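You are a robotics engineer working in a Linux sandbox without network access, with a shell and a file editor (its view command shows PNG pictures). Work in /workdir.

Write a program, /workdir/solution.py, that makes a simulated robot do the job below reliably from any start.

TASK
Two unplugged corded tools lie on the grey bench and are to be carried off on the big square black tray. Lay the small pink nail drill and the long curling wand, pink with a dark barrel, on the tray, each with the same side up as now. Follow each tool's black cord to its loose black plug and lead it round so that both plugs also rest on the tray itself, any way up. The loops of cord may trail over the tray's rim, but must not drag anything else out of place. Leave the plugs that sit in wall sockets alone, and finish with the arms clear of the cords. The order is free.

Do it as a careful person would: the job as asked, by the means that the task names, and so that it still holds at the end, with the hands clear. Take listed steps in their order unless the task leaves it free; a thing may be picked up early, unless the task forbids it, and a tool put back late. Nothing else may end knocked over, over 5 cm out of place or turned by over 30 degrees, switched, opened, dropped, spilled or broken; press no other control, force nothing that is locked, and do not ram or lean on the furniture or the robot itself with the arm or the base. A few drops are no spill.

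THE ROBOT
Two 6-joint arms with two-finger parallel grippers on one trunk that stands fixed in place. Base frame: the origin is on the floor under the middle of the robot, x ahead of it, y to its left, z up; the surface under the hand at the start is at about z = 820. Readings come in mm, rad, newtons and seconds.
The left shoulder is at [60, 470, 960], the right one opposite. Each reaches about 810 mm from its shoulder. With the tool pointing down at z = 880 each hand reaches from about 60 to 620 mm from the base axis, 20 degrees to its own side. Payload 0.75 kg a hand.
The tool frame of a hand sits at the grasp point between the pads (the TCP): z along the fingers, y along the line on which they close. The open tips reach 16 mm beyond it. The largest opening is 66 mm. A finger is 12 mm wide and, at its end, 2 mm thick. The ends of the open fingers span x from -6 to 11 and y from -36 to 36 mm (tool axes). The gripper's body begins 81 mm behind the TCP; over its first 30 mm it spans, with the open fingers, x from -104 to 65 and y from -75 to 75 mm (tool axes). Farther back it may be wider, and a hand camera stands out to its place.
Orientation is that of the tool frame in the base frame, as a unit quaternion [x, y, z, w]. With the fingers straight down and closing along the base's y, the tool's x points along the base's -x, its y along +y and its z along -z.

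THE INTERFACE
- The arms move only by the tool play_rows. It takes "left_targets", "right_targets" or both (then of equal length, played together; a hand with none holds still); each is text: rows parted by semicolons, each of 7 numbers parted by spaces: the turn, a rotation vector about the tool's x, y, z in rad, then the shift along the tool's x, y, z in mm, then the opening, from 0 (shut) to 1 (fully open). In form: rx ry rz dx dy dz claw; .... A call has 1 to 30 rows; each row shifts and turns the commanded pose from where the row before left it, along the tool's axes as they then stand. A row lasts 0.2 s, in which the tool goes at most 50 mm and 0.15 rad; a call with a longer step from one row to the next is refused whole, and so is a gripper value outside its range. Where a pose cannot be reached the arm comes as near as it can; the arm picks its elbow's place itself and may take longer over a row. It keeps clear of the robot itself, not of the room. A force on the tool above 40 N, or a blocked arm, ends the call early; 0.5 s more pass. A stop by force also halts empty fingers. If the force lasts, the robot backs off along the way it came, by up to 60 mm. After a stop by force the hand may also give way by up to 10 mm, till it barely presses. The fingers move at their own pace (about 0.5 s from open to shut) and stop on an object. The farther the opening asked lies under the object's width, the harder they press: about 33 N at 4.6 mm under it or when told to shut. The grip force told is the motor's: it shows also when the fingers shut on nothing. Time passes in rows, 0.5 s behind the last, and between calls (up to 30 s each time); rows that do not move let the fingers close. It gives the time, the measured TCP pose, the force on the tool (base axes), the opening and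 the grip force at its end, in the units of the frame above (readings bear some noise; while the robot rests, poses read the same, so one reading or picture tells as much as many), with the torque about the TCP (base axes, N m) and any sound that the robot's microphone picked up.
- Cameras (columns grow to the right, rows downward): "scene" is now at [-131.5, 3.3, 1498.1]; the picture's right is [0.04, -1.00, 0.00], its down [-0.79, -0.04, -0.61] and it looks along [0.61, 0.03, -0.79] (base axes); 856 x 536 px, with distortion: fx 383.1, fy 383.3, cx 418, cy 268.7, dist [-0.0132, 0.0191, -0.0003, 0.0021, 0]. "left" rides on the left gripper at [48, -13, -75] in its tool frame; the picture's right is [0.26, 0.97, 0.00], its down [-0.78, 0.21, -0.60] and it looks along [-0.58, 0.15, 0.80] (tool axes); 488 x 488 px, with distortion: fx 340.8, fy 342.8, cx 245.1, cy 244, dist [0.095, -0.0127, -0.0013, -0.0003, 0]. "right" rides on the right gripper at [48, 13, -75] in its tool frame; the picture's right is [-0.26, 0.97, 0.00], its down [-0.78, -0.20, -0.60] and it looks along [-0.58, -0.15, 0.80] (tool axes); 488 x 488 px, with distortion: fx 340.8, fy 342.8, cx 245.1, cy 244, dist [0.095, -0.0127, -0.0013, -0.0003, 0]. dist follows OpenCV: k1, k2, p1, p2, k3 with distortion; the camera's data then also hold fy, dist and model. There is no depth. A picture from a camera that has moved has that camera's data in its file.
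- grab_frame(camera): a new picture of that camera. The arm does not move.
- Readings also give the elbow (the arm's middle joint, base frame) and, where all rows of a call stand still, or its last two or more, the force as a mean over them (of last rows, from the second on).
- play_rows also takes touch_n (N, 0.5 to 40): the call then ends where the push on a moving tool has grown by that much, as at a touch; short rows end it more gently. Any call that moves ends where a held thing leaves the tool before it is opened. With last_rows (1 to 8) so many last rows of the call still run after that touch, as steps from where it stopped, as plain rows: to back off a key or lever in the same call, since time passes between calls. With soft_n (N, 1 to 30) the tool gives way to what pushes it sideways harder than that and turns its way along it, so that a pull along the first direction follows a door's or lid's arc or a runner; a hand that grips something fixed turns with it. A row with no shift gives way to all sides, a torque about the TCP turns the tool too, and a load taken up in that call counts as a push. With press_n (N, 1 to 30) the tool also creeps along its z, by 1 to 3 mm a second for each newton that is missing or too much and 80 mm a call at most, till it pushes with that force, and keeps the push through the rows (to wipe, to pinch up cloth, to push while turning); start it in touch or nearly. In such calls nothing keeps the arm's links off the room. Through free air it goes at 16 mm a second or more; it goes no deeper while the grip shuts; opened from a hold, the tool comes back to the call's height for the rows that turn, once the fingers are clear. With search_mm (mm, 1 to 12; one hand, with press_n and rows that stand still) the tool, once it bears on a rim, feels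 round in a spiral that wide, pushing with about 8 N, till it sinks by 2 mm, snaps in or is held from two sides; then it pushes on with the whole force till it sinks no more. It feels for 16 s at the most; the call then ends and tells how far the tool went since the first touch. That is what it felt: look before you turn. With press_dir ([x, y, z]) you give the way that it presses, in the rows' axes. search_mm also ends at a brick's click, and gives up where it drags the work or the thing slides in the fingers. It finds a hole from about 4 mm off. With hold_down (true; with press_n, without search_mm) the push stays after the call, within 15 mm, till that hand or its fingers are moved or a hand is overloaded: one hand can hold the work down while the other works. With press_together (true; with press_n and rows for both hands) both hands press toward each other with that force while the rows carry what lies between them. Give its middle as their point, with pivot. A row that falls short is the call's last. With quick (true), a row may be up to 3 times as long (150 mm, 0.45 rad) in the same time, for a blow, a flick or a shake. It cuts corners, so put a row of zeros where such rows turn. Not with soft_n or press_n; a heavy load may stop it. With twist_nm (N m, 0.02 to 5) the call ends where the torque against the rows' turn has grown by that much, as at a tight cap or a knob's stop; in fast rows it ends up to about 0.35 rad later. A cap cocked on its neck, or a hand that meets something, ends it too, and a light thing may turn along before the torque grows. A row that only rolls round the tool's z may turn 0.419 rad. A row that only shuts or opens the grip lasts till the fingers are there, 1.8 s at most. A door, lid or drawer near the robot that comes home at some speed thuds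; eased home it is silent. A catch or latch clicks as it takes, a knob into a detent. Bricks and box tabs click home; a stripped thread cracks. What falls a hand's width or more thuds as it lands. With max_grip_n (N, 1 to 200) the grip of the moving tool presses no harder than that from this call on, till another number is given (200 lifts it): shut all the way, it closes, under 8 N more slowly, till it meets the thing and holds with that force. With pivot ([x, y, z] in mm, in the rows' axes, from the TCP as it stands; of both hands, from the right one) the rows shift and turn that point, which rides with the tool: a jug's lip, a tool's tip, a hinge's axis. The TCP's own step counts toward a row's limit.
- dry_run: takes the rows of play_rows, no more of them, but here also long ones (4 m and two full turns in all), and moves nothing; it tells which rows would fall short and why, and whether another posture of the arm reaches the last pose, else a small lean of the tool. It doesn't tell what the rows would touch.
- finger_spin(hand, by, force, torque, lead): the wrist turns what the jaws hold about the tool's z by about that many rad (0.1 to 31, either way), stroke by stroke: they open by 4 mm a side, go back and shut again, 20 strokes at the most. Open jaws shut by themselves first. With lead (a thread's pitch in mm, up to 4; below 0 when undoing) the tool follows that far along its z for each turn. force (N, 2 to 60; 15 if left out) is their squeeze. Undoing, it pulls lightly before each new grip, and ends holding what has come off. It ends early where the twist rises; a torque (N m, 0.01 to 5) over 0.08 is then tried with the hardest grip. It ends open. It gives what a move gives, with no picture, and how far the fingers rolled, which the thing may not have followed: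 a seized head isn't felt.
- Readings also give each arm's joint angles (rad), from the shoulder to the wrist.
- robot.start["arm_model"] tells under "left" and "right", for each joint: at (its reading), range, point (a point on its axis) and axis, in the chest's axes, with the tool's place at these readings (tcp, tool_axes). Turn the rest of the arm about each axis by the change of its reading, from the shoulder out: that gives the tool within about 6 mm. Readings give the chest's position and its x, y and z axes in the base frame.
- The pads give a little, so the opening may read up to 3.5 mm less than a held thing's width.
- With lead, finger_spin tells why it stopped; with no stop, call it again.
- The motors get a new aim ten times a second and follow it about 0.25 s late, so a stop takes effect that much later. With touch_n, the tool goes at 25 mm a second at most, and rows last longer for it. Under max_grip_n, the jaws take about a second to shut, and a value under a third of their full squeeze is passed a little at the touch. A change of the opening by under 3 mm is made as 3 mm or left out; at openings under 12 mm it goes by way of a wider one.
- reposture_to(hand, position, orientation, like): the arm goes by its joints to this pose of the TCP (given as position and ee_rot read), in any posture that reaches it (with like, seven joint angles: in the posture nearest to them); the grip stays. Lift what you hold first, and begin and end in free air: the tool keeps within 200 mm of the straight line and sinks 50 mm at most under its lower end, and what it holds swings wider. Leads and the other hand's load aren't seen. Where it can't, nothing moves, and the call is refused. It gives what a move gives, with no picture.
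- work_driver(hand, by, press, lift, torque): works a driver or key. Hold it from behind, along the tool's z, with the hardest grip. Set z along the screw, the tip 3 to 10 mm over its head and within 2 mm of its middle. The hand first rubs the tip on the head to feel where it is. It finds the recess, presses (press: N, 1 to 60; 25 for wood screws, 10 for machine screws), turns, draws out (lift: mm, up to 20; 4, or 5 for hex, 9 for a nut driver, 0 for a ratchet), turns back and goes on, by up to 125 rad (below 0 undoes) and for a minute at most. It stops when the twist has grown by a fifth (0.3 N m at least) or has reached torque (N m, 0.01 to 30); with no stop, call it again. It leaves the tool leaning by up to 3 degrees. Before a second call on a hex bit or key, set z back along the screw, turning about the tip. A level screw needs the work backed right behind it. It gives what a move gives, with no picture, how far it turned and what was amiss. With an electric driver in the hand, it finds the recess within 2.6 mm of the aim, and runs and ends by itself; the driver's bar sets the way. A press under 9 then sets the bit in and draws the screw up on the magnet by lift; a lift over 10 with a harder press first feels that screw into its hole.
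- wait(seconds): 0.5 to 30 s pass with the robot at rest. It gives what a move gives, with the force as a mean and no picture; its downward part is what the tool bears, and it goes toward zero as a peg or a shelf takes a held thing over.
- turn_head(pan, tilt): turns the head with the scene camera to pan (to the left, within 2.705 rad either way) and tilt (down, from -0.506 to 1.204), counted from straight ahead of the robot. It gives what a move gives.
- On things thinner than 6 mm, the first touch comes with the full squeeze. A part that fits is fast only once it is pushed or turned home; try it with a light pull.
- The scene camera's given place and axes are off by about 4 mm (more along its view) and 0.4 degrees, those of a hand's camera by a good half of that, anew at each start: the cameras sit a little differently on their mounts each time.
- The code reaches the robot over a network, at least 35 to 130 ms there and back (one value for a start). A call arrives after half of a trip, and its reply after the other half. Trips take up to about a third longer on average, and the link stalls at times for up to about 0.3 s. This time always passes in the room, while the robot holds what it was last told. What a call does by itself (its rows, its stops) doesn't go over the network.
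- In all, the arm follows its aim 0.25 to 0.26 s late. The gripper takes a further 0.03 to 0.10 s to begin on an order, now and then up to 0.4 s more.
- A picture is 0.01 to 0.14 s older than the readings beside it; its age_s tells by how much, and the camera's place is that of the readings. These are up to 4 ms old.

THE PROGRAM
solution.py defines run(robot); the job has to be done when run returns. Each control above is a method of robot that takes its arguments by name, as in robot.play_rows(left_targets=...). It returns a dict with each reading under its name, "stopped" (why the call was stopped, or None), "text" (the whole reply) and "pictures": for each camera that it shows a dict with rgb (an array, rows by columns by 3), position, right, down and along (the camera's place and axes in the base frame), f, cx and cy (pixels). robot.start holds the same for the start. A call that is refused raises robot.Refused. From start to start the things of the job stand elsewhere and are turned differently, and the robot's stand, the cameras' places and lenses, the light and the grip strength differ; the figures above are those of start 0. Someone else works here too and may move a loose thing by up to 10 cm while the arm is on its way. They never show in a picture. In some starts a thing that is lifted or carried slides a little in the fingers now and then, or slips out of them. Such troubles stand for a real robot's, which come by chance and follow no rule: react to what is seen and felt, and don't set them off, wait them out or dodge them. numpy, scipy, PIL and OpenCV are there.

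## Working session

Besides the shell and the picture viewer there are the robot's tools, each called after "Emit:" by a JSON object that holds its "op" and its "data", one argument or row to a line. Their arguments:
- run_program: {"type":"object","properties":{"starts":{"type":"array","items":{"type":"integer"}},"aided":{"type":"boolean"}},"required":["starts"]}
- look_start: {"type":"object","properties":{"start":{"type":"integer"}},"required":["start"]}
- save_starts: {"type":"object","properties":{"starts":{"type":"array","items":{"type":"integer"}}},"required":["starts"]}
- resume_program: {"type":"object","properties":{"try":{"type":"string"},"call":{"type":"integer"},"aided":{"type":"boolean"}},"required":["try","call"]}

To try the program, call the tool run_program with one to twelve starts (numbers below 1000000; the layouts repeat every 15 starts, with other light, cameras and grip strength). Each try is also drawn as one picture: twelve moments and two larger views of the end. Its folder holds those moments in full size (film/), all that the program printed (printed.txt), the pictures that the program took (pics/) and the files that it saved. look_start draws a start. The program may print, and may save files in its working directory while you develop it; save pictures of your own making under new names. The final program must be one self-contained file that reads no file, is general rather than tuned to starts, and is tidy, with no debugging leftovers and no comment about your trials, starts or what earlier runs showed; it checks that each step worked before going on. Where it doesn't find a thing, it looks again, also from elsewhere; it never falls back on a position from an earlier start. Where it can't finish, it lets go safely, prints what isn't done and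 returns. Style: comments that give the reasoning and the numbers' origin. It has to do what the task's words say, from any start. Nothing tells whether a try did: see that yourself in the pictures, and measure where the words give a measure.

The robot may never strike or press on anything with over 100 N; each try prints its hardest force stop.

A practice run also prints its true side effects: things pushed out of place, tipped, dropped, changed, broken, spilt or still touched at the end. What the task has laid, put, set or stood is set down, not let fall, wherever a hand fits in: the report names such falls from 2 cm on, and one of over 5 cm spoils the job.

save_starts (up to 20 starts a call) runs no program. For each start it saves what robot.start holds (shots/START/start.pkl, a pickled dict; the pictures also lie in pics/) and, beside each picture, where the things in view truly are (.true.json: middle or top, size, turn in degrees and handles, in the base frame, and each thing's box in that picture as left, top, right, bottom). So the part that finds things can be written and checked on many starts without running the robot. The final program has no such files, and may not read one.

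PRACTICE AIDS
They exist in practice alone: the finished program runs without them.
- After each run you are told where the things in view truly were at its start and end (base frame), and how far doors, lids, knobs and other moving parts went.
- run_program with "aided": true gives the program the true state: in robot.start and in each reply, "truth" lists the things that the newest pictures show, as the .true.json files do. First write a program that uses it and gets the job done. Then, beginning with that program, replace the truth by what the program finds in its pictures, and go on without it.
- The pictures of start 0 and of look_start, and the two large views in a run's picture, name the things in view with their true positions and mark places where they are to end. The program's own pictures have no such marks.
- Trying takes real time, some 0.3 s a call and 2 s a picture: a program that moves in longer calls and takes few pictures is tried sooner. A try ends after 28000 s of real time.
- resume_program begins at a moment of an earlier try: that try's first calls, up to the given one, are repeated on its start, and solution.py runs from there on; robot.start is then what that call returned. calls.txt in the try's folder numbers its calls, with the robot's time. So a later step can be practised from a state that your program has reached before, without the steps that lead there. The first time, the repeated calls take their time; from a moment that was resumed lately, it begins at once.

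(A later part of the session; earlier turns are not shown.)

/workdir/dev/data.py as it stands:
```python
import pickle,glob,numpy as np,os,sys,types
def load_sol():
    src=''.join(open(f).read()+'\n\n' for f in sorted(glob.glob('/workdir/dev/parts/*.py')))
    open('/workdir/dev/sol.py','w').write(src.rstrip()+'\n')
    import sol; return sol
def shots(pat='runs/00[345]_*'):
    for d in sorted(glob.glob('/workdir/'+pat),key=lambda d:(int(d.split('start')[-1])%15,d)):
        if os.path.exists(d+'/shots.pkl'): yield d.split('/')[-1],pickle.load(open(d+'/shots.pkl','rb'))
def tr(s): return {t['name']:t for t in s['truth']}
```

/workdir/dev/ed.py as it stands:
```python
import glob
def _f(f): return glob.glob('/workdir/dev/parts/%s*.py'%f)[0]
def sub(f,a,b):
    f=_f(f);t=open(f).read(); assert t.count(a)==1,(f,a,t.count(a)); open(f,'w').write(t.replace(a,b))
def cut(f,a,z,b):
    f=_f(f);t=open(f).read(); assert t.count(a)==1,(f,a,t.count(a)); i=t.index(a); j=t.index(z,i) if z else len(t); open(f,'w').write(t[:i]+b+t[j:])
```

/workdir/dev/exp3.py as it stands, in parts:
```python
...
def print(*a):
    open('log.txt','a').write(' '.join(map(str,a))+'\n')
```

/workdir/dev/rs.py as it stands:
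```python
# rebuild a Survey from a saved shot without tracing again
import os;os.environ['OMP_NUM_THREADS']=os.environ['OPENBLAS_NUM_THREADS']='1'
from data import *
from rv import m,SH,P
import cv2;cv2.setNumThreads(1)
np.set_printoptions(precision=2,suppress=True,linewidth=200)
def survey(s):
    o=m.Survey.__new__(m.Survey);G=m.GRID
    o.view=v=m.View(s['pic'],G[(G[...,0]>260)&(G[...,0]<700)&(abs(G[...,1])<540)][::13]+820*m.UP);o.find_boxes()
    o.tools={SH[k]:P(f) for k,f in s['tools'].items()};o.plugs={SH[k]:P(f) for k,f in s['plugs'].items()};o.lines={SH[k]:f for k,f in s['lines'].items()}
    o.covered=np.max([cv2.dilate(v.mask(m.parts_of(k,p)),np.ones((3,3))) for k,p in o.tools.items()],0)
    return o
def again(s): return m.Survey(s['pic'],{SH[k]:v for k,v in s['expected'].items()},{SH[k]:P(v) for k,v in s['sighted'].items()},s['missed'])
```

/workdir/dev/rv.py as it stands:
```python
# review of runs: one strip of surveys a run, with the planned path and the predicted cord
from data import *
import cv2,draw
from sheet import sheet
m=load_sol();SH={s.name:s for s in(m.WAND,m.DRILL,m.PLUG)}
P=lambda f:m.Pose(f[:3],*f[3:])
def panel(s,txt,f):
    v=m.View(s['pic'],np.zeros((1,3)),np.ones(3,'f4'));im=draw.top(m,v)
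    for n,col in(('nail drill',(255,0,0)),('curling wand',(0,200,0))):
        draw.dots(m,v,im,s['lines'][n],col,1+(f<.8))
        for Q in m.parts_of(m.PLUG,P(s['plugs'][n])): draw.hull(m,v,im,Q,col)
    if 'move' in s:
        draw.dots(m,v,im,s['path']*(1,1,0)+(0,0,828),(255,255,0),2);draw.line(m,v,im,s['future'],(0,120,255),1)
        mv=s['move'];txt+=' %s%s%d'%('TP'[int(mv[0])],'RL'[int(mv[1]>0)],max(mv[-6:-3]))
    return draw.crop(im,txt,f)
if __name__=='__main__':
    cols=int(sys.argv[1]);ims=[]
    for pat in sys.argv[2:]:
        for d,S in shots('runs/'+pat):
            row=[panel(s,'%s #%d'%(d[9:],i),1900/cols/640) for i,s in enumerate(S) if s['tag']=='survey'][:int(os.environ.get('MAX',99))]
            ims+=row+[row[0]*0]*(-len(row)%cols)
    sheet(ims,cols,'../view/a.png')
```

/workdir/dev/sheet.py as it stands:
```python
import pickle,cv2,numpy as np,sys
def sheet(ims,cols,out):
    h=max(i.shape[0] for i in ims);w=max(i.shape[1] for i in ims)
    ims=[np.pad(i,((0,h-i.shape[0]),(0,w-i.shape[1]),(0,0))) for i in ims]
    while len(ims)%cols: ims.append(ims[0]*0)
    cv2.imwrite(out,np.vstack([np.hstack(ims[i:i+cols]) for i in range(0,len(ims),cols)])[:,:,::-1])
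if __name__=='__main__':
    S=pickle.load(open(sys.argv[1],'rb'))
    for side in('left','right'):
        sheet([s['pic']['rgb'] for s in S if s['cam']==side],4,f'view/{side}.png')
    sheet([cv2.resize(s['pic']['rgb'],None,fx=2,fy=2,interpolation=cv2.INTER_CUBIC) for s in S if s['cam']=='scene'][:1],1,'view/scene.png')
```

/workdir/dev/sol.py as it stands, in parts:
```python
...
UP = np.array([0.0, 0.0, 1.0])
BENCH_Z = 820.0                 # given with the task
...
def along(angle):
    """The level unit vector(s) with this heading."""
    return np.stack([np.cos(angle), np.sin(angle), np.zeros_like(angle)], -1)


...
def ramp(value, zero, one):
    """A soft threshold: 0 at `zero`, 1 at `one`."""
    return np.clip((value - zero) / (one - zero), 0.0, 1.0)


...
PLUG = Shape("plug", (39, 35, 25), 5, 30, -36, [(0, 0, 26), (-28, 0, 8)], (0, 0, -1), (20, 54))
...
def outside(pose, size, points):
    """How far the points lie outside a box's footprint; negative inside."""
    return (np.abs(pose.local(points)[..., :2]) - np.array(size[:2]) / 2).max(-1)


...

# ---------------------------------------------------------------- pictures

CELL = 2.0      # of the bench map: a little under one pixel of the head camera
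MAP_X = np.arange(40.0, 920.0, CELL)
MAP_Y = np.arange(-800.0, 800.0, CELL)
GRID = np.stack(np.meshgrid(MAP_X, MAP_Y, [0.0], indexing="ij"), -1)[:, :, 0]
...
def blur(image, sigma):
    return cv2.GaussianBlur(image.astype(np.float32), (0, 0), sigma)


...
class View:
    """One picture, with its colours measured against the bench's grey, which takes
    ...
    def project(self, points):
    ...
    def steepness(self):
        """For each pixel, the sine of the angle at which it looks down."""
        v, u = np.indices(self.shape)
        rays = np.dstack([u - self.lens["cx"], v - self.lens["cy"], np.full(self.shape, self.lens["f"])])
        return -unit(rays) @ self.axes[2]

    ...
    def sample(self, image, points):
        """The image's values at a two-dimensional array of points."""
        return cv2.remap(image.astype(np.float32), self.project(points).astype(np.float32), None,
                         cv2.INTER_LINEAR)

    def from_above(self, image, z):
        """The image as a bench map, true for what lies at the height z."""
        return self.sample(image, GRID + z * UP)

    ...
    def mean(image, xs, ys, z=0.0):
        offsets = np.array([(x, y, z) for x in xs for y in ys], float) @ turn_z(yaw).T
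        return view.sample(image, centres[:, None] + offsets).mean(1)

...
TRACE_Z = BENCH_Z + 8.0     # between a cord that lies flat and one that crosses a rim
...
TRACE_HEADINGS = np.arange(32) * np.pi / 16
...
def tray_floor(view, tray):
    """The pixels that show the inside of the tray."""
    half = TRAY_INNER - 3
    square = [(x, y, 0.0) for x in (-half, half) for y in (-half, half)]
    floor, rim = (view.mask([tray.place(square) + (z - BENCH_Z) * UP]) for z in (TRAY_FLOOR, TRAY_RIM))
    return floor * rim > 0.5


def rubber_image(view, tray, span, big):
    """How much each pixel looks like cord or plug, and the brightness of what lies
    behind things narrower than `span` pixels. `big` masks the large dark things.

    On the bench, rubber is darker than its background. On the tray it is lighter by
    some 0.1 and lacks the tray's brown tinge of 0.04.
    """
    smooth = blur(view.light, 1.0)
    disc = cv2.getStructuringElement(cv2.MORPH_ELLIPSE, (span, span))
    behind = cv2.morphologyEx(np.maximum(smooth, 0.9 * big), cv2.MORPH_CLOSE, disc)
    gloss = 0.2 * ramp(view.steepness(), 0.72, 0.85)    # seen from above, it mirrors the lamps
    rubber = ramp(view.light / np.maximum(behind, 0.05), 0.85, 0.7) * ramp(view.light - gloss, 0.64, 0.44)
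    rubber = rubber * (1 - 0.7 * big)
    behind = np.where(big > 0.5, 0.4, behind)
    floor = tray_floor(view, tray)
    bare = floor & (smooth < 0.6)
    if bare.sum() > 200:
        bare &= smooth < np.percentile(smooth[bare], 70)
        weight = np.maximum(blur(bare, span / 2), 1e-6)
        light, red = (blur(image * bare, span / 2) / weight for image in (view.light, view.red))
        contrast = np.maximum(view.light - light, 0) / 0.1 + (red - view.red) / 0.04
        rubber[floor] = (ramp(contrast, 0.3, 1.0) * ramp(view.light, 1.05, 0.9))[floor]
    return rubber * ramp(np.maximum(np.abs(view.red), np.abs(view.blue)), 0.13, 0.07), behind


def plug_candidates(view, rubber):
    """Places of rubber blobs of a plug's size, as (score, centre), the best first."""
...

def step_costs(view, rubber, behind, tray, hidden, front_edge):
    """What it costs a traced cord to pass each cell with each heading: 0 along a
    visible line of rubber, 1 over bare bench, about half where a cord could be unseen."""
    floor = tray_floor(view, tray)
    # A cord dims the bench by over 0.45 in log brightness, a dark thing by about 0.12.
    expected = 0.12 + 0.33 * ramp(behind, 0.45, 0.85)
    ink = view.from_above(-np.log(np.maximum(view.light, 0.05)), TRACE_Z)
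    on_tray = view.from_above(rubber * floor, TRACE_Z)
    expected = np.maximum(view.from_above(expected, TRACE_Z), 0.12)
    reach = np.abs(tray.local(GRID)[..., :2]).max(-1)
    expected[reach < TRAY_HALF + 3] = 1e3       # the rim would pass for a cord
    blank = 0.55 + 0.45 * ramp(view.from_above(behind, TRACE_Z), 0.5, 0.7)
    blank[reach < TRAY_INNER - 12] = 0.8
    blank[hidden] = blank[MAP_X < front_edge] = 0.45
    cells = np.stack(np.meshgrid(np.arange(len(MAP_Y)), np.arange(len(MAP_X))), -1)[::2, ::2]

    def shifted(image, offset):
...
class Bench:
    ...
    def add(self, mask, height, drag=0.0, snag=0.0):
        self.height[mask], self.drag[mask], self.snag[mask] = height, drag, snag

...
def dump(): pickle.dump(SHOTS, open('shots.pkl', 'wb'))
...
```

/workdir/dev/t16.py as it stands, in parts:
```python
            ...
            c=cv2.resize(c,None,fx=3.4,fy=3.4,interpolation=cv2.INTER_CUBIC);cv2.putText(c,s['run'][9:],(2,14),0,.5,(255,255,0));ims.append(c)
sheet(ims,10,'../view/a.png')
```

View /workdir/view/a.png

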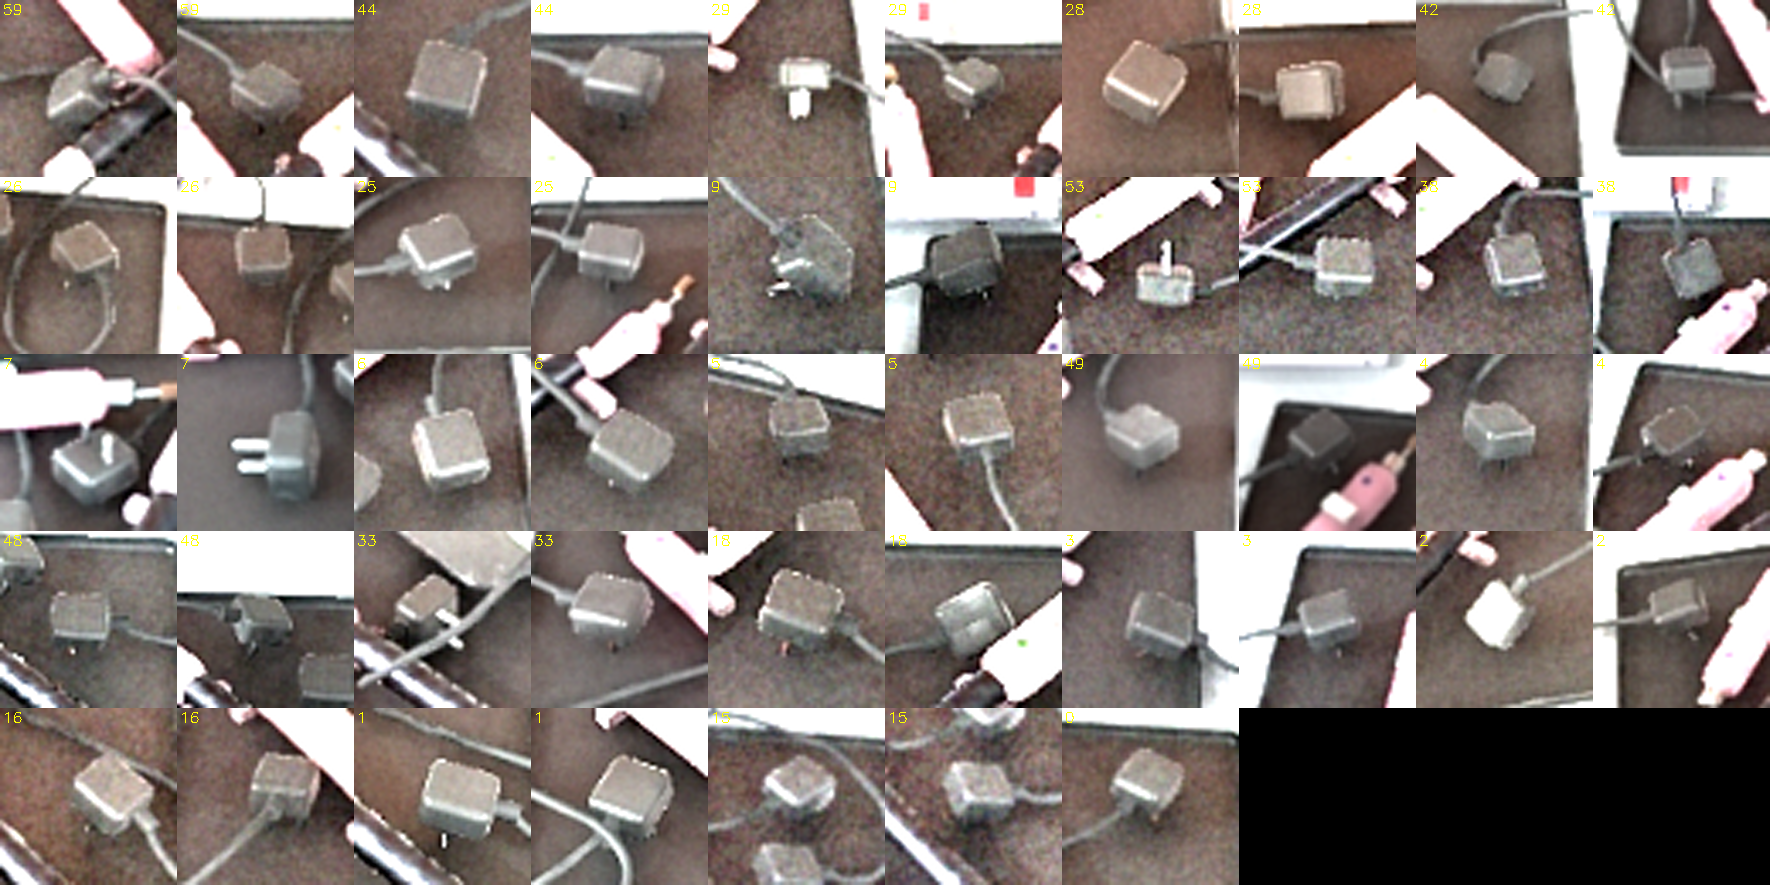

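Emit:
{"op": "save_starts", "data": {
  "starts": [100,101,102,103,104,105,106,107,108,109,110,111,112,113,114,115,116,117,118,119]
}}

```text
shots/100: start.pkl, pics/000_scene.true.json, pics/000_right.true.json, pics/000_left.true.json
shots/101: start.pkl, pics/000_scene.true.json, pics/000_right.true.json, pics/000_left.true.json
shots/102: start.pkl, pics/000_scene.true.json, pics/000_right.true.json, pics/000_left.true.json
shots/103: start.pkl, pics/000_scene.true.json, pics/000_right.true.json, pics/000_left.true.json
shots/104: start.pkl, pics/000_scene.true.json, pics/000_right.true.json, pics/000_left.true.json
shots/105: start.pkl, pics/000_scene.true.json, pics/000_right.true.json, pics/000_left.true.json
shots/106: start.pkl, pics/000_scene.true.json, pics/000_right.true.json, pics/000_left.true.json
shots/107: start.pkl, pics/000_scene.true.json, pics/000_right.true.json, pics/000_left.true.json
shots/108: start.pkl, pics/000_scene.true.json, pics/000_right.true.json, pics/000_left.true.json
shots/109: start.pkl, pics/000_scene.true.json, pics/000_right.true.json, pics/000_left.true.json
shots/110: start.pkl, pics/000_scene.true.json, pics/000_right.true.json, pics/000_left.true.json
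shots/111: start.pkl, pics/000_scene.true.json, pics/000_right.true.json, pics/000_left.true.json
shots/112: start.pkl, pics/000_scene.true.json, pics/000_right.true.json, pics/000_left.true.json
shots/113: start.pkl, pics/000_scene.true.json, pics/000_right.true.json, pics/000_left.true.json
shots/114: start.pkl, pics/000_scene.true.json, pics/000_right.true.json, pics/000_left.true.json
shots/115: start.pkl, pics/000_scene.true.json, pics/000_right.true.json, pics/000_left.true.json
shots/116: start.pkl, pics/000_scene.true.json, pics/000_right.true.json, pics/000_left.true.json
shots/117: start.pkl, pics/000_scene.true.json, pics/000_right.true.json, pics/000_left.true.json
shots/118: start.pkl, pics/000_scene.true.json, pics/000_right.true.json, pics/000_left.true.json
shots/119: start.pkl, pics/000_scene.true.json, pics/000_right.true.json, pics/000_left.true.json
```

Emit:
{"op": "save_starts", "data": {
  "starts": [120,121,122,123,124,125,126,127,128,129,130,131,132,133,134,135,136,137,138,139]
}}

```text
shots/120: start.pkl, pics/000_scene.true.json, pics/000_right.true.json, pics/000_left.true.json
shots/121: start.pkl, pics/000_scene.true.json, pics/000_right.true.json, pics/000_left.true.json
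shots/122: start.pkl, pics/000_scene.true.json, pics/000_right.true.json, pics/000_left.true.json
shots/123: start.pkl, pics/000_scene.true.json, pics/000_right.true.json, pics/000_left.true.json
shots/124: start.pkl, pics/000_scene.true.json, pics/000_right.true.json, pics/000_left.true.json
shots/125: start.pkl, pics/000_scene.true.json, pics/000_right.true.json, pics/000_left.true.json
shots/126: start.pkl, pics/000_scene.true.json, pics/000_right.true.json, pics/000_left.true.json
shots/127: start.pkl, pics/000_scene.true.json, pics/000_right.true.json, pics/000_left.true.json
shots/128: start.pkl, pics/000_scene.true.json, pics/000_right.true.json, pics/000_left.true.json
shots/129: start.pkl, pics/000_scene.true.json, pics/000_right.true.json, pics/000_left.true.json
shots/130: start.pkl, pics/000_scene.true.json, pics/000_right.true.json, pics/000_left.true.json
shots/131: start.pkl, pics/000_scene.true.json, pics/000_right.true.json, pics/000_left.true.json
shots/132: start.pkl, pics/000_scene.true.json, pics/000_right.true.json, pics/000_left.true.json
shots/133: start.pkl, pics/000_scene.true.json, pics/000_right.true.json, pics/000_left.true.json
shots/134: start.pkl, pics/000_scene.true.json, pics/000_right.true.json, pics/000_left.true.json
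shots/135: start.pkl, pics/000_scene.true.json, pics/000_right.true.json, pics/000_left.true.json
shots/136: start.pkl, pics/000_scene.true.json, pics/000_right.true.json, pics/000_left.true.json
shots/137: start.pkl, pics/000_scene.true.json, pics/000_right.true.json, pics/000_left.true.json
shots/138: start.pkl, pics/000_scene.true.json, pics/000_right.true.json, pics/000_left.true.json
shots/139: start.pkl, pics/000_scene.true.json, pics/000_right.true.json, pics/000_left.true.json
```

Emit:
{"op": "save_starts", "data": {
  "starts": [140,141,142,143,144,145,146,147,148,149,150,151,152,153,154,155,156,157,158,159]
}}

```text
shots/140: start.pkl, pics/000_scene.true.json, pics/000_right.true.json, pics/000_left.true.json
shots/141: start.pkl, pics/000_scene.true.json, pics/000_right.true.json, pics/000_left.true.json
shots/142: start.pkl, pics/000_scene.true.json, pics/000_right.true.json, pics/000_left.true.json
shots/143: start.pkl, pics/000_scene.true.json, pics/000_right.true.json, pics/000_left.true.json
shots/144: start.pkl, pics/000_scene.true.json, pics/000_right.true.json, pics/000_left.true.json
shots/145: start.pkl, pics/000_scene.true.json, pics/000_right.true.json, pics/000_left.true.json
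shots/146: start.pkl, pics/000_scene.true.json, pics/000_right.true.json, pics/000_left.true.json
shots/147: start.pkl, pics/000_scene.true.json, pics/000_right.true.json, pics/000_left.true.json
shots/148: start.pkl, pics/000_scene.true.json, pics/000_right.true.json, pics/000_left.true.json
shots/149: start.pkl, pics/000_scene.true.json, pics/000_right.true.json, pics/000_left.true.json
shots/150: start.pkl, pics/000_scene.true.json, pics/000_right.true.json, pics/000_left.true.json
shots/151: start.pkl, pics/000_scene.true.json, pics/000_right.true.json, pics/000_left.true.json
shots/152: start.pkl, pics/000_scene.true.json, pics/000_right.true.json, pics/000_left.true.json
shots/153: start.pkl, pics/000_scene.true.json, pics/000_right.true.json, pics/000_left.true.json
shots/154: start.pkl, pics/000_scene.true.json, pics/000_right.true.json, pics/000_left.true.json
shots/155: start.pkl, pics/000_scene.true.json, pics/000_right.true.json, pics/000_left.true.json
shots/156: start.pkl, pics/000_scene.true.json, pics/000_right.true.json, pics/000_left.true.json
shots/157: start.pkl, pics/000_scene.true.json, pics/000_right.true.json, pics/000_left.true.json
shots/158: start.pkl, pics/000_scene.true.json, pics/000_right.true.json, pics/000_left.true.json
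shots/159: start.pkl, pics/000_scene.true.json, pics/000_right.true.json, pics/000_left.true.json
```

```bash
cd /workdir/dev && cat > t17.py <<'E'
from rs import *
from sheet import sheet
import json
R=[]
for n in list(range(15))+list(range(100,160)):
    st=pickle.load(open('../shots/%d/start.pkl'%n,'rb'));pic=st['pictures']['scene'];T=json.load(open('../shots/%d/pics/000_scene.true.json'%n))
    G=m.GRID;v=m.View(pic,G[(G[...,0]>260)&(G[...,0]<700)&(abs(G[...,1])<540)][::13]+820*m.UP)
    L=v.from_above(v.light,822)[(G[...,0]>260)&(G[...,0]<700)&(abs(G[...,1])<540)]
    noise=np.median(abs(v.light-m.blur(v.light,1.5)))
    R.append((n,v.grey[1],v.grey[0]/v.grey[1],v.grey[2]/v.grey[1],np.percentile(L,10),np.percentile(L,97),noise,pic['rgb']))
for k,name in enumerate(('grey','r','b','dark','bright','noise'),1):
    o=sorted(R,key=lambda r:r[k]);print(name,[(r[0],round(float(r[k]),3)) for r in o[:4]+[o[len(o)//2]]+o[-4:]])
pick=[]
for k in range(1,7):
    o=sorted(R,key=lambda r:r[k]);pick+=[o[0],o[-1]]
ims=[]
for r in pick:
    c=r[-1][110:430,110:740].copy();cv2.putText(c,str(r[0]),(2,18),0,.7,(255,0,0),2);ims.append(c)
sheet(ims,3,'../view/a.png')
E
python t17.py
```

```text
grey [(100, 113.0), (146, 128.0), (0, 131.0), (11, 131.0), (126, 146.0), (101, 171.0), (109, 176.0), (8, 185.0), (128, 248.0)]
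r [(147, 0.885), (106, 0.912), (7, 0.912), (135, 0.919), (142, 0.975), (151, 1.0), (11, 1.007), (116, 1.033), (14, 1.055)]
b [(14, 0.954), (114, 0.968), (116, 0.968), (2, 0.97), (134, 1.0), (7, 1.031), (126, 1.038), (106, 1.04), (147, 1.064)]
dark [(5, 0.222), (110, 0.222), (133, 0.223), (100, 0.223), (149, 0.238), (7, 0.255), (156, 0.256), (123, 0.258), (128, 0.263)]
bright [(128, 1.033), (133, 1.097), (134, 1.098), (152, 1.1), (151, 1.136), (121, 1.187), (142, 1.189), (100, 1.194), (129, 1.194)]
noise [(7, 0.004), (134, 0.004), (136, 0.004), (103, 0.004), (104, 0.007), (133, 0.012), (157, 0.012), (158, 0.013), (131, 0.015)]
```

View /workdir/view/a.png

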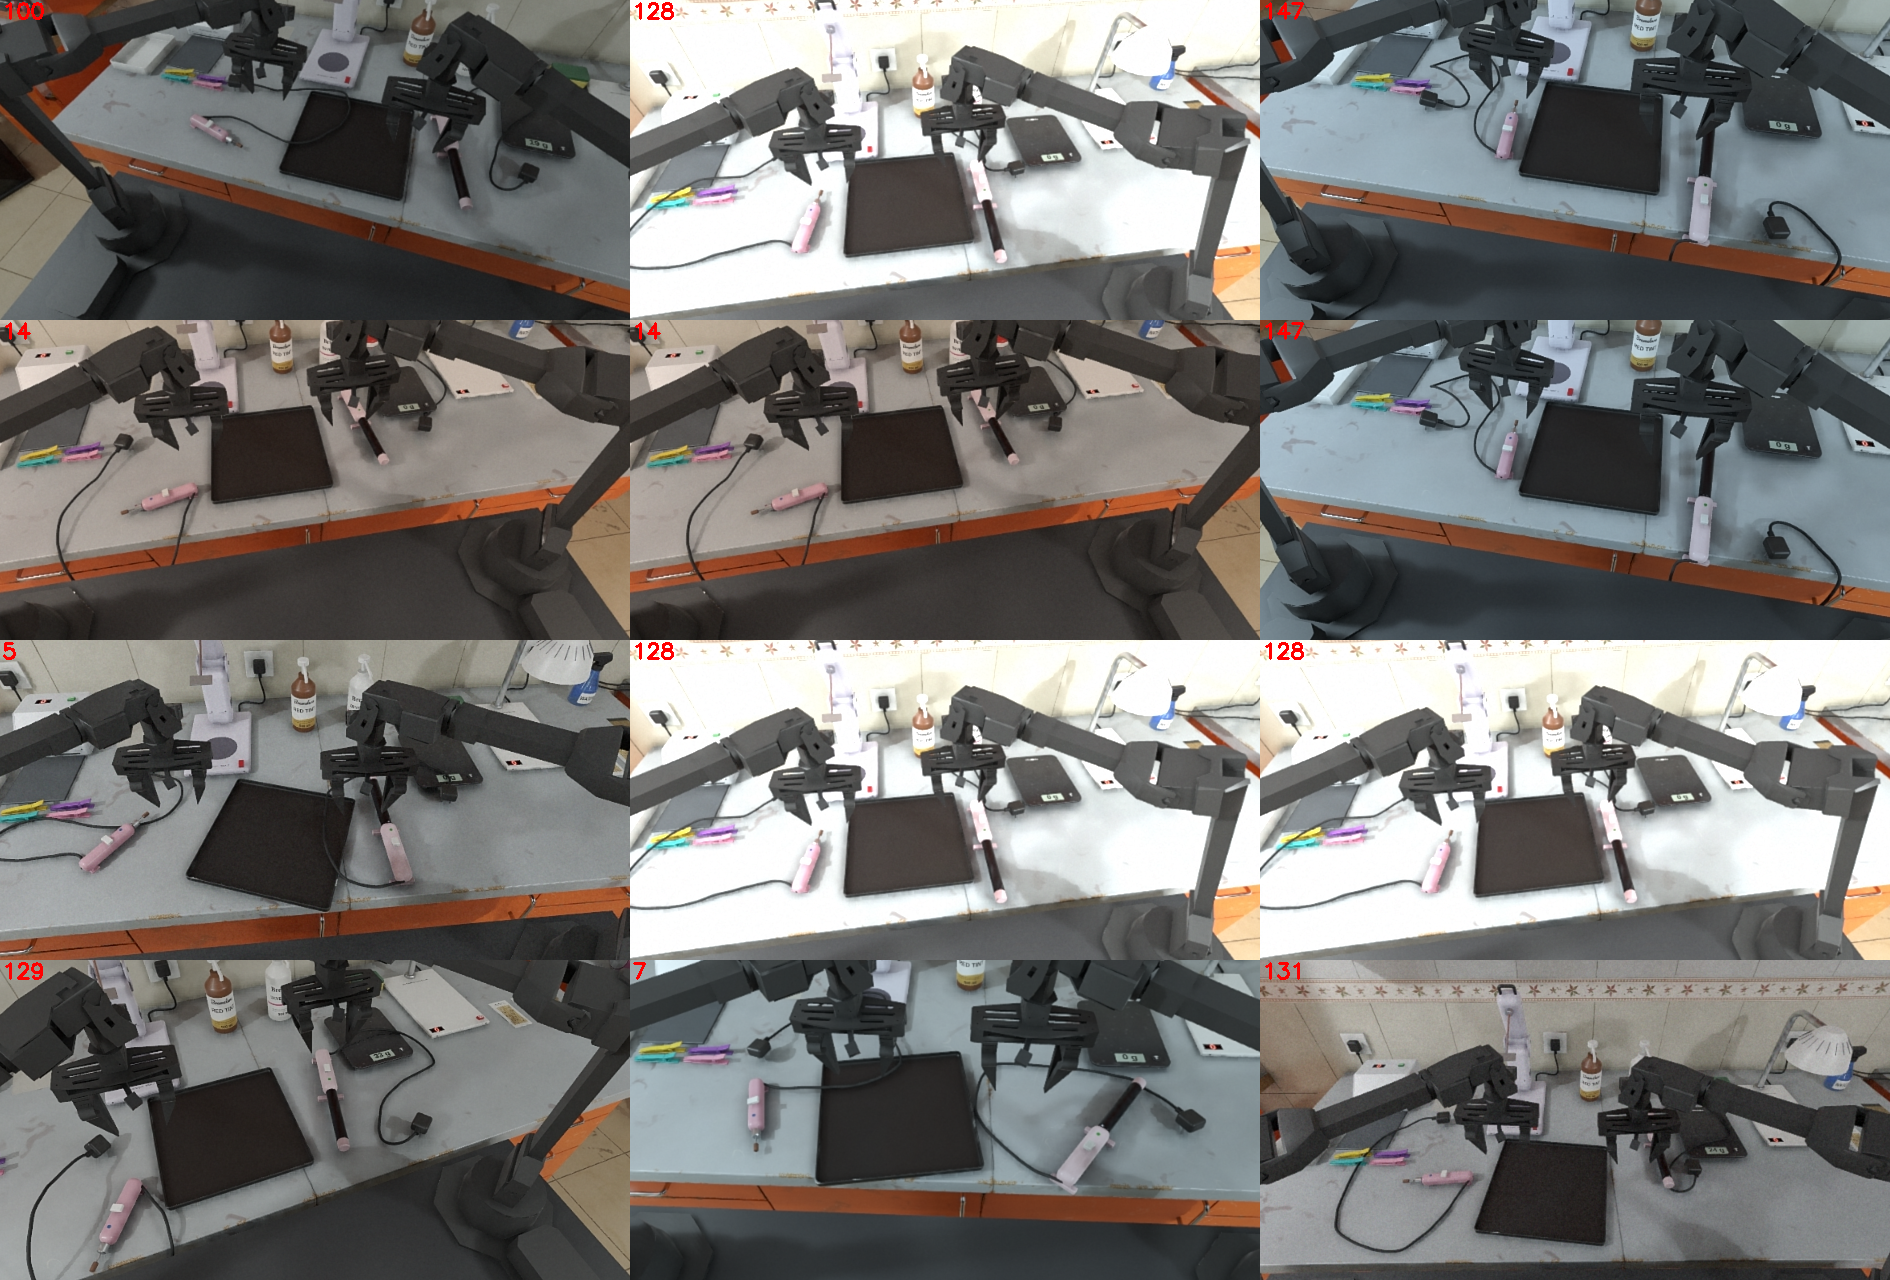

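```bash
cd /workdir/dev && cat > t18.py <<'E'
# cache boxes for all logged surveys
from rs import *
from multiprocessing import Pool
D=pickle.load(open('surveys2.pkl','rb'))
def f(s):
    o=survey(s);return dict(big=(o.big*255).astype('u1'),covered=(o.covered*255).astype('u1'),grey=o.view.grey,edge=o.front_edge)
for s,r in zip(D,Pool(2).map(f,D)): s.update(r)
pickle.dump(D,open('surveys2.pkl','wb'))
E
time python t18.py; cat > t19.py <<'E'
from rs import *
D=pickle.load(open('surveys2.pkl','rb'));A=[]
for s in D:
    T=tr(s);v=m.View(s['pic'],np.zeros((1,3)),s['grey']);tray=P(s['tray']);big=s['big']/255.;cov=s['covered']/255.
    rub,beh=m.rubber_image(v,tray,int(s['pic']['f']/11)|1,big);rub*=1-cov
    fl=np.median(v.light[m.tray_floor(v,tray)]);pl=[np.array(T[k]['centre']) for k in T if 'plug' in k]
    g=np.array([(x,y,0) for x in range(-12,13,4) for y in range(-12,13,4)],float)[None]
    for sc,c in m.plug_candidates(v,rub):
        true=min([np.linalg.norm((c-p)[:2]) for p in pl]+[99])<28
        A.append((true,m.outside(tray,m.TRAY_SIZE,c),sc,np.median(v.sample(v.light,g+c)),fl,c[0]))
A=np.array(A);q=[0,2,10,50,90,98,100]
print('tray',np.percentile(A[:,4],q))
for t in(1,0):
    for name,k in(('bench',A[:,1]>15),('tray',A[:,1]<-15)):
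        B=A[k&(A[:,0]==t)];print(t,name,len(B),'score',np.percentile(B[:,2],q),'light',np.percentile(B[:,3],q),'ratio',np.percentile(B[:,3]/B[:,4],q))
E
time python t19.py
```

```text
tray [0.17 0.18 0.2  0.22 0.26 0.26 0.27]
1 bench 401 score [0.7  0.73 0.83 0.91 0.96 0.97 0.98] light [0.22 0.26 0.28 0.33 0.38 0.42 0.48] ratio [0.89 1.09 1.18 1.44 1.69 1.85 2.31]
1 tray 215 score [0.5  0.54 0.76 0.93 0.98 0.99 0.99] light [0.21 0.23 0.25 0.29 0.38 0.41 0.74] ratio [1.03 1.11 1.17 1.39 1.65 2.12 3.3 ]
0 bench 1340 score [0.45 0.46 0.48 0.58 0.7  0.83 0.88] light [0.21 0.35 0.41 0.49 0.54 0.61 0.67] ratio [1.02 1.47 1.76 2.21 2.65 2.89 3.08]
0 tray 28 score [0.46 0.46 0.47 0.56 0.72 0.76 0.76] light [0.2  0.2  0.25 0.27 0.39 0.58 0.58] ratio [1.   1.03 1.14 1.28 1.96 2.74 2.83]
real	3m0.762s
user	5m18.156s
sys	0m21.015s

real	2m8.099s
user	2m3.638s
sys	0m4.374s
```

```bash
cd /workdir/dev && cp -r parts parts_bak12 && cat > e2.py <<'E'
from ed import *
cut('40','''    On the bench, rubber is darker''','def step_costs','''    On the bench, rubber is darker than its background. On the tray it is lighter by a
    sixth or more and lacks the tray's brown tinge.
    """
    smooth = blur(view.light, 1.0)
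    disc = cv2.getStructuringElement(cv2.MORPH_ELLIPSE, (span, span))
    behind = cv2.morphologyEx(np.maximum(smooth, 0.9 * big), cv2.MORPH_CLOSE, disc)
    gloss = 0.2 * ramp(view.steepness(), 0.72, 0.85)    # seen from above, it mirrors the lamps
    rubber = ramp(view.light / np.maximum(behind, 0.05), 0.85, 0.7) * ramp(view.light - gloss, 0.64, 0.44)
    rubber = rubber * (1 - 0.7 * big)
    behind = np.where(big > 0.5, 0.4, behind)
    floor = tray_floor(view, tray)
    plain = floor & (cv2.dilate(smooth, np.ones((5, 5))) < 0.55)
    # The tray's own shade is a local mean, taken again and again without what stands out.
    weight, light = plain, np.log(blur(view.light, 0.6) + 0.01)
    for _ in range(4):
        shade, tinge = (blur(image * weight, span / 3) / np.maximum(blur(weight, span / 3), 1e-6)
                        for image in (light, view.red))
        contrast = (light - shade) / 0.2 + (tinge - view.red) / 0.04
        weight = plain * np.maximum(ramp(np.abs(blur(contrast, 1.5)), 0.7, 0.25), 0.02)
    rubber[floor] = (ramp(contrast, 0.25, 0.9) * ramp(view.light, 1.05, 0.9))[floor]
    return rubber * ramp(np.maximum(np.abs(view.red), np.abs(view.blue)), 0.13, 0.07), behind


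def full_contrast(behind):
    """In log brightness, rubber differs from the bench by over 0.45, from dark things by 0.12."""
    return 0.12 + 0.33 * ramp(behind, 0.45, 0.85)


def plug_candidates(view, rubber, behind):
    """Places of rubber blobs of a plug's size, as (score, centre), the best first."""
    z = BENCH_Z + PLUG.rest
    span = np.arange(-46.0, 47.0, CELL)
    radius = np.hypot(*np.meshgrid(span, span))
    core, ring = radius < 17, (radius > 34) & (radius < 44)
    score = cv2.filter2D(view.from_above(rubber, z), -1, core / core.sum() - 0.6 * ring / ring.sum())
    score[(MAP_X < 170) | (MAP_X > 780)] = 0     # the wall sockets lie beyond
    score[:, np.abs(MAP_Y) > 700] = 0            # and so do the parked hands
    peaks = (score == ndimage.maximum_filter(score, 21)) & (score > 0.4)
    light, blobs = np.log(blur(view.light, 0.6) + 0.01), []
    for value, centre in zip(score[peaks], GRID[peaks] + z * UP):
        # Unlike a shadow, a plug has a sharp edge on every ray from its middle.
        rays = centre + (along(TRACE_HEADINGS) @ view.axes.T)[:, None] * np.arange(9.0, 33.0)[:, None]
        profile = view.sample(light, rays)
        steps = np.abs(profile[:, 5:] - profile[:, :-5]) / full_contrast(view.sample(behind, rays[:, 5:]))
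        blobs.append((value, centre, steps.max(1)))
    return blobs


''')
E
python e2.py; cat > t19.py <<'E'
from rs import *
from multiprocessing import Pool
D=pickle.load(open('surveys2.pkl','rb'))
def f(n):
    s=D[n];A=[]
    T=tr(s);v=m.View(s['pic'],np.zeros((1,3)),s['grey']);tray=P(s['tray']);big=s['big']/np.float32(255);cov=s['covered']/np.float32(255)
    rub,beh=m.rubber_image(v,tray,int(s['pic']['f']/11)|1,big);rub*=1-cov
    pl=[np.array(T[k]['centre']) for k in T if 'plug' in k]
    g=np.array([(x,y,0) for x in range(-12,13,4) for y in range(-12,13,4)],float)[None]
    C=m.plug_candidates(v,rub,beh)
    for sc,c,st in C:
        d=min([np.linalg.norm((c-p)[:2]) for p in pl]+[99])
        if d<28 or len(pl)==2: A.append((d<28,m.outside(tray,m.TRAY_SIZE,c),sc,np.median(v.sample(v.light,g+c)),n,*c,*st))
    for p in pl:
        if min(np.linalg.norm((c[1]-p)[:2]) for c in C)>=28: print('missed',s['run'],s['i'],p)
    return A
A=np.array(sum(Pool(2).map(f,range(len(D))),[]));np.save('A.npy',A);q=[0,2,10,50,90,98,100]
for t in(1,0):
    for name,k in(('bench',A[:,1]>15),('rim',abs(A[:,1])<=15),('tray',A[:,1]<-15)):
        B=A[k&(A[:,0]==t)];print(t,name,len(B),'score',np.percentile(B[:,2],q),'edge',np.percentile(m.ramp(B[:,8:],.4,1.2).mean(1),q))
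E
time python t19.py
```

```text
missed 008_start1 22 [ 301. -142.  845.]
missed 008_start1 24 [ 301. -142.  845.]
missed 007_start2 21 [ 228. -413.  840.]
missed 007_start2 23 [ 228. -413.  840.]
missed 007_start2 26 [ 228. -413.  840.]
1 bench 402 score [0.43 0.73 0.82 0.91 0.96 0.97 0.98] edge [0.53 0.7  0.79 0.95 1.   1.   1.  ]
1 rim 5 score [0.78 0.78 0.79 0.82 0.85 0.86 0.87] edge [0.69 0.69 0.7  0.91 0.97 0.97 0.97]
1 tray 222 score [0.49 0.69 0.86 0.94 0.98 0.99 1.  ] edge [0.76 0.92 0.98 1.   1.   1.   1.  ]
0 bench 2322 score [0.4  0.4  0.42 0.51 0.67 0.81 0.88] edge [0.03 0.06 0.14 0.33 0.62 0.76 0.98]
0 rim 613 score [0.4  0.41 0.42 0.53 0.71 0.79 0.82] edge [0.27 0.35 0.42 0.62 0.79 0.96 0.98]
0 tray 186 score [0.4  0.4  0.42 0.54 0.81 0.87 0.88] edge [0.39 0.41 0.54 0.81 0.99 1.   1.  ]
real	1m9.978s
user	1m58.273s
sys	0m11.774s
```

```bash
cd /workdir/dev && cat > t20.py <<'E'
from rs import *
from sheet import sheet
D=pickle.load(open('surveys2.pkl','rb'));A=np.load('A.npy');tot=A[:,2]-.5*(1-m.ramp(A[:,8:],.4,1.2).mean(1)) if A.shape[1]>8 else A[:,2]
ims=[]
for t,order,N in((0,np.argsort(-tot),18),(1,np.argsort(tot),12)):
    seen=set()
    for k in order:
        a=A[k];s=D[int(a[4])];key=(s['run'][4:],)
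        if a[0]!=t or key in seen: continue
        seen.add(key)
        v=m.View(s['pic'],np.zeros((1,3)),s['grey']);rub,beh=m.rubber_image(v,P(s['tray']),int(s['pic']['f']/11)|1,s['big']/np.float32(255));rub*=1-s['covered']/255
        u,w=v.project(a[5:8]).astype(int);u=max(u,45);sl=np.s_[w-45:w+45,u-45:u+45]
        c=np.hstack([np.clip(s['pic']['rgb'][sl]*(2.4 if a[1]<0 else 1.2),0,255),np.dstack([rub[sl]*255]*3)]).astype('u1');c=cv2.resize(c,(378,189),interpolation=cv2.INTER_CUBIC)
        cv2.putText(c,'%s#%d %d %.2f %.2f'%(s['run'][9:],s['i'],t,a[2],tot[k]),(2,14),0,.5,(255,0,0),2);ims.append(c)
        if len(seen)==N: break
sheet(ims,5,'../view/a.png')
E
python t20.py
```

```text
(no output)
```

View /workdir/view/a.png

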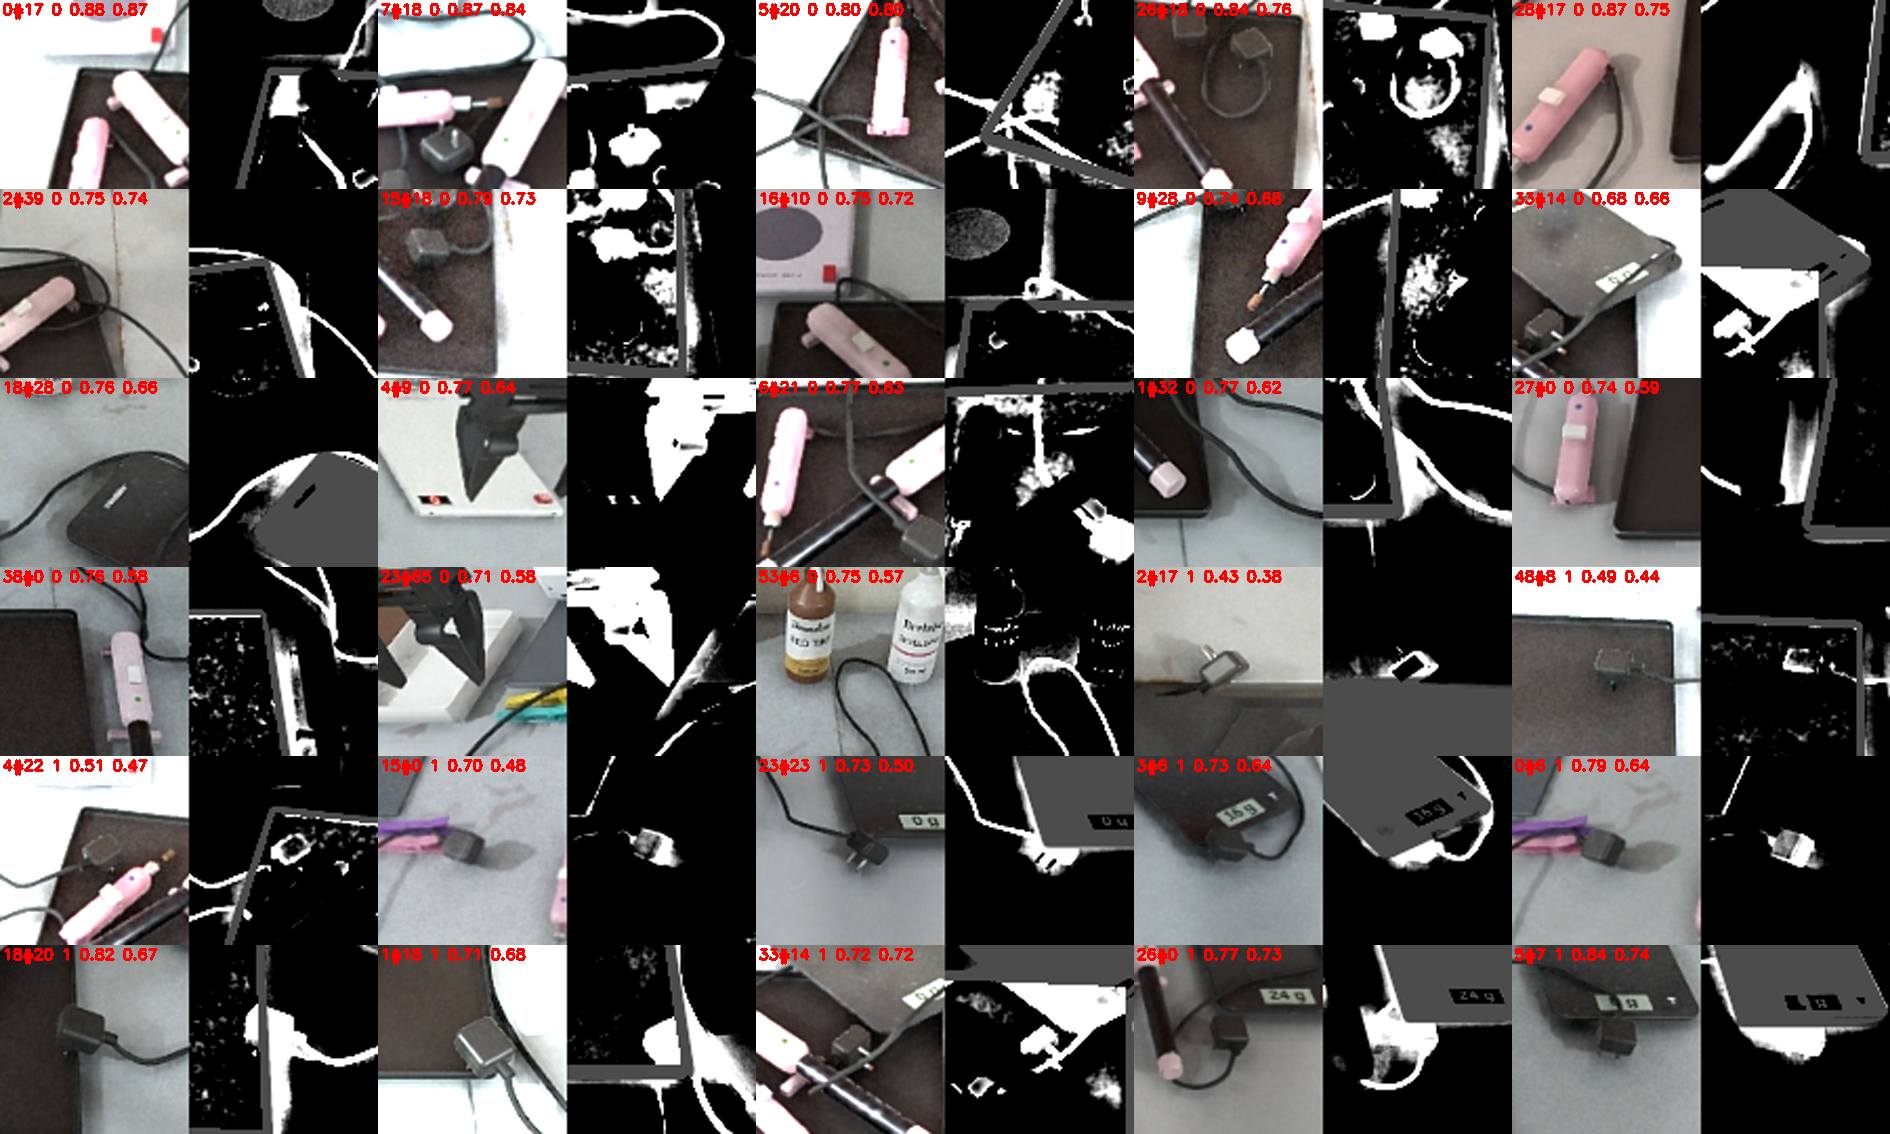

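```bash
cd /workdir/dev && cat > e2.py <<'E'
from ed import *
cut('40','''    # The tray's own shade is a local''','''    return rubber * ramp(np.max''','''    light = np.log(blur(view.light, 0.6) + 0.01)
    hue, weight = view.red / np.exp(light), plain
    for _ in range(4):  # the tray's own shade is a local mean, taken anew without what stands out
        shade = blur(light * weight, span / 3) / np.maximum(blur(weight, span / 3), 1e-6)
        contrast = (light - shade) / 0.2 + ((np.percentile(hue[plain], 35) - hue) / 0.2).clip(-0.1)
        weight = plain * np.maximum(ramp(np.abs(blur(light - shade, 1.5)), 0.14, 0.05), 0.02)
    rubber[floor] = (ramp(contrast, 0.25, 0.9) * ramp(view.light, 1.05, 0.9))[floor]
''')
cut('40','''    score = cv2.filter2D(view.from_above(rubber, z)''','def step_costs','''    # A plug's top may mirror just the tray's colour, so that only its sides show.
    filled = (rubber + cv2.morphologyEx(rubber, cv2.MORPH_CLOSE, np.ones((7, 7)))) / 2
    score = (cv2.filter2D(view.from_above(filled, z), -1, core / core.sum())
             - 0.6 * cv2.filter2D(view.from_above(rubber, z), -1, ring / ring.sum()))
    score[(MAP_X < 170) | (MAP_X > 780)] = 0     # the wall sockets lie beyond
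    score[:, np.abs(MAP_Y) > 700] = 0            # and so do the parked hands
    peaks = (score == ndimage.maximum_filter(score, 21)) & (score > 0.35)
    light, blobs = np.log(blur(view.light, 0.8) + 0.01), []
    for value, centre in zip(score[peaks], GRID[peaks] + z * UP):
        # Unlike a shadow, a plug has a sharp edge on every ray from its middle.
        rays = centre + (along(TRACE_HEADINGS) @ view.axes.T)[:, None] * np.arange(9.0, 33.0)[:, None]
        profile = view.sample(light, rays)
        steps = np.abs(profile[:, 5:] - profile[:, :-5]) / full_contrast(view.sample(behind, rays[:, 5:]))
        blobs.append((value - 0.5 * ramp(steps.max(1), 1.2, 0.4).mean(), centre))
    return blobs


''')
sub('40',"as (score, centre), the best first.","as (score, centre); a clear plug scores 0.9.")
sub('40','''    # A cord dims the bench by over 0.45 in log brightness, a dark thing by about 0.12.
    expected = 0.12 + 0.33 * ramp(behind, 0.45, 0.85)
''','')
sub('40','expected = np.maximum(view.from_above(expected, TRACE_Z), 0.12)','expected = full_contrast(view.from_above(behind, TRACE_Z))')
E
python e2.py; sed -i 's/for sc,c,st in C/for sc,c in C/; s/,\*c,\*st))/,*c))/; s/,.edge.,np.percentile(m.ramp(B\[:,8:\],.4,1.2).mean(1),q))/)/' t19.py; python t19.py; python t20.py
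```

```text
missed 008_start1 22 [ 301. -142.  845.]
missed 008_start1 24 [ 301. -142.  845.]
missed 007_start2 21 [ 228. -413.  840.]
missed 007_start2 23 [ 228. -413.  840.]
missed 007_start2 26 [ 228. -413.  840.]
1 bench 402 score [0.5  0.57 0.72 0.88 0.94 0.96 0.98]
1 rim 5 score [0.78 0.78 0.78 0.8  0.84 0.84 0.84]
1 tray 222 score [0.54 0.71 0.88 0.95 0.98 0.99 1.  ]
0 bench 3263 score [-0.14 -0.09 -0.03  0.12  0.4   0.58  0.75]
0 rim 817 score [0.02 0.1  0.17 0.31 0.56 0.69 0.79]
0 tray 570 score [-0.1   0.08  0.2   0.38  0.61  0.86  0.89]
```

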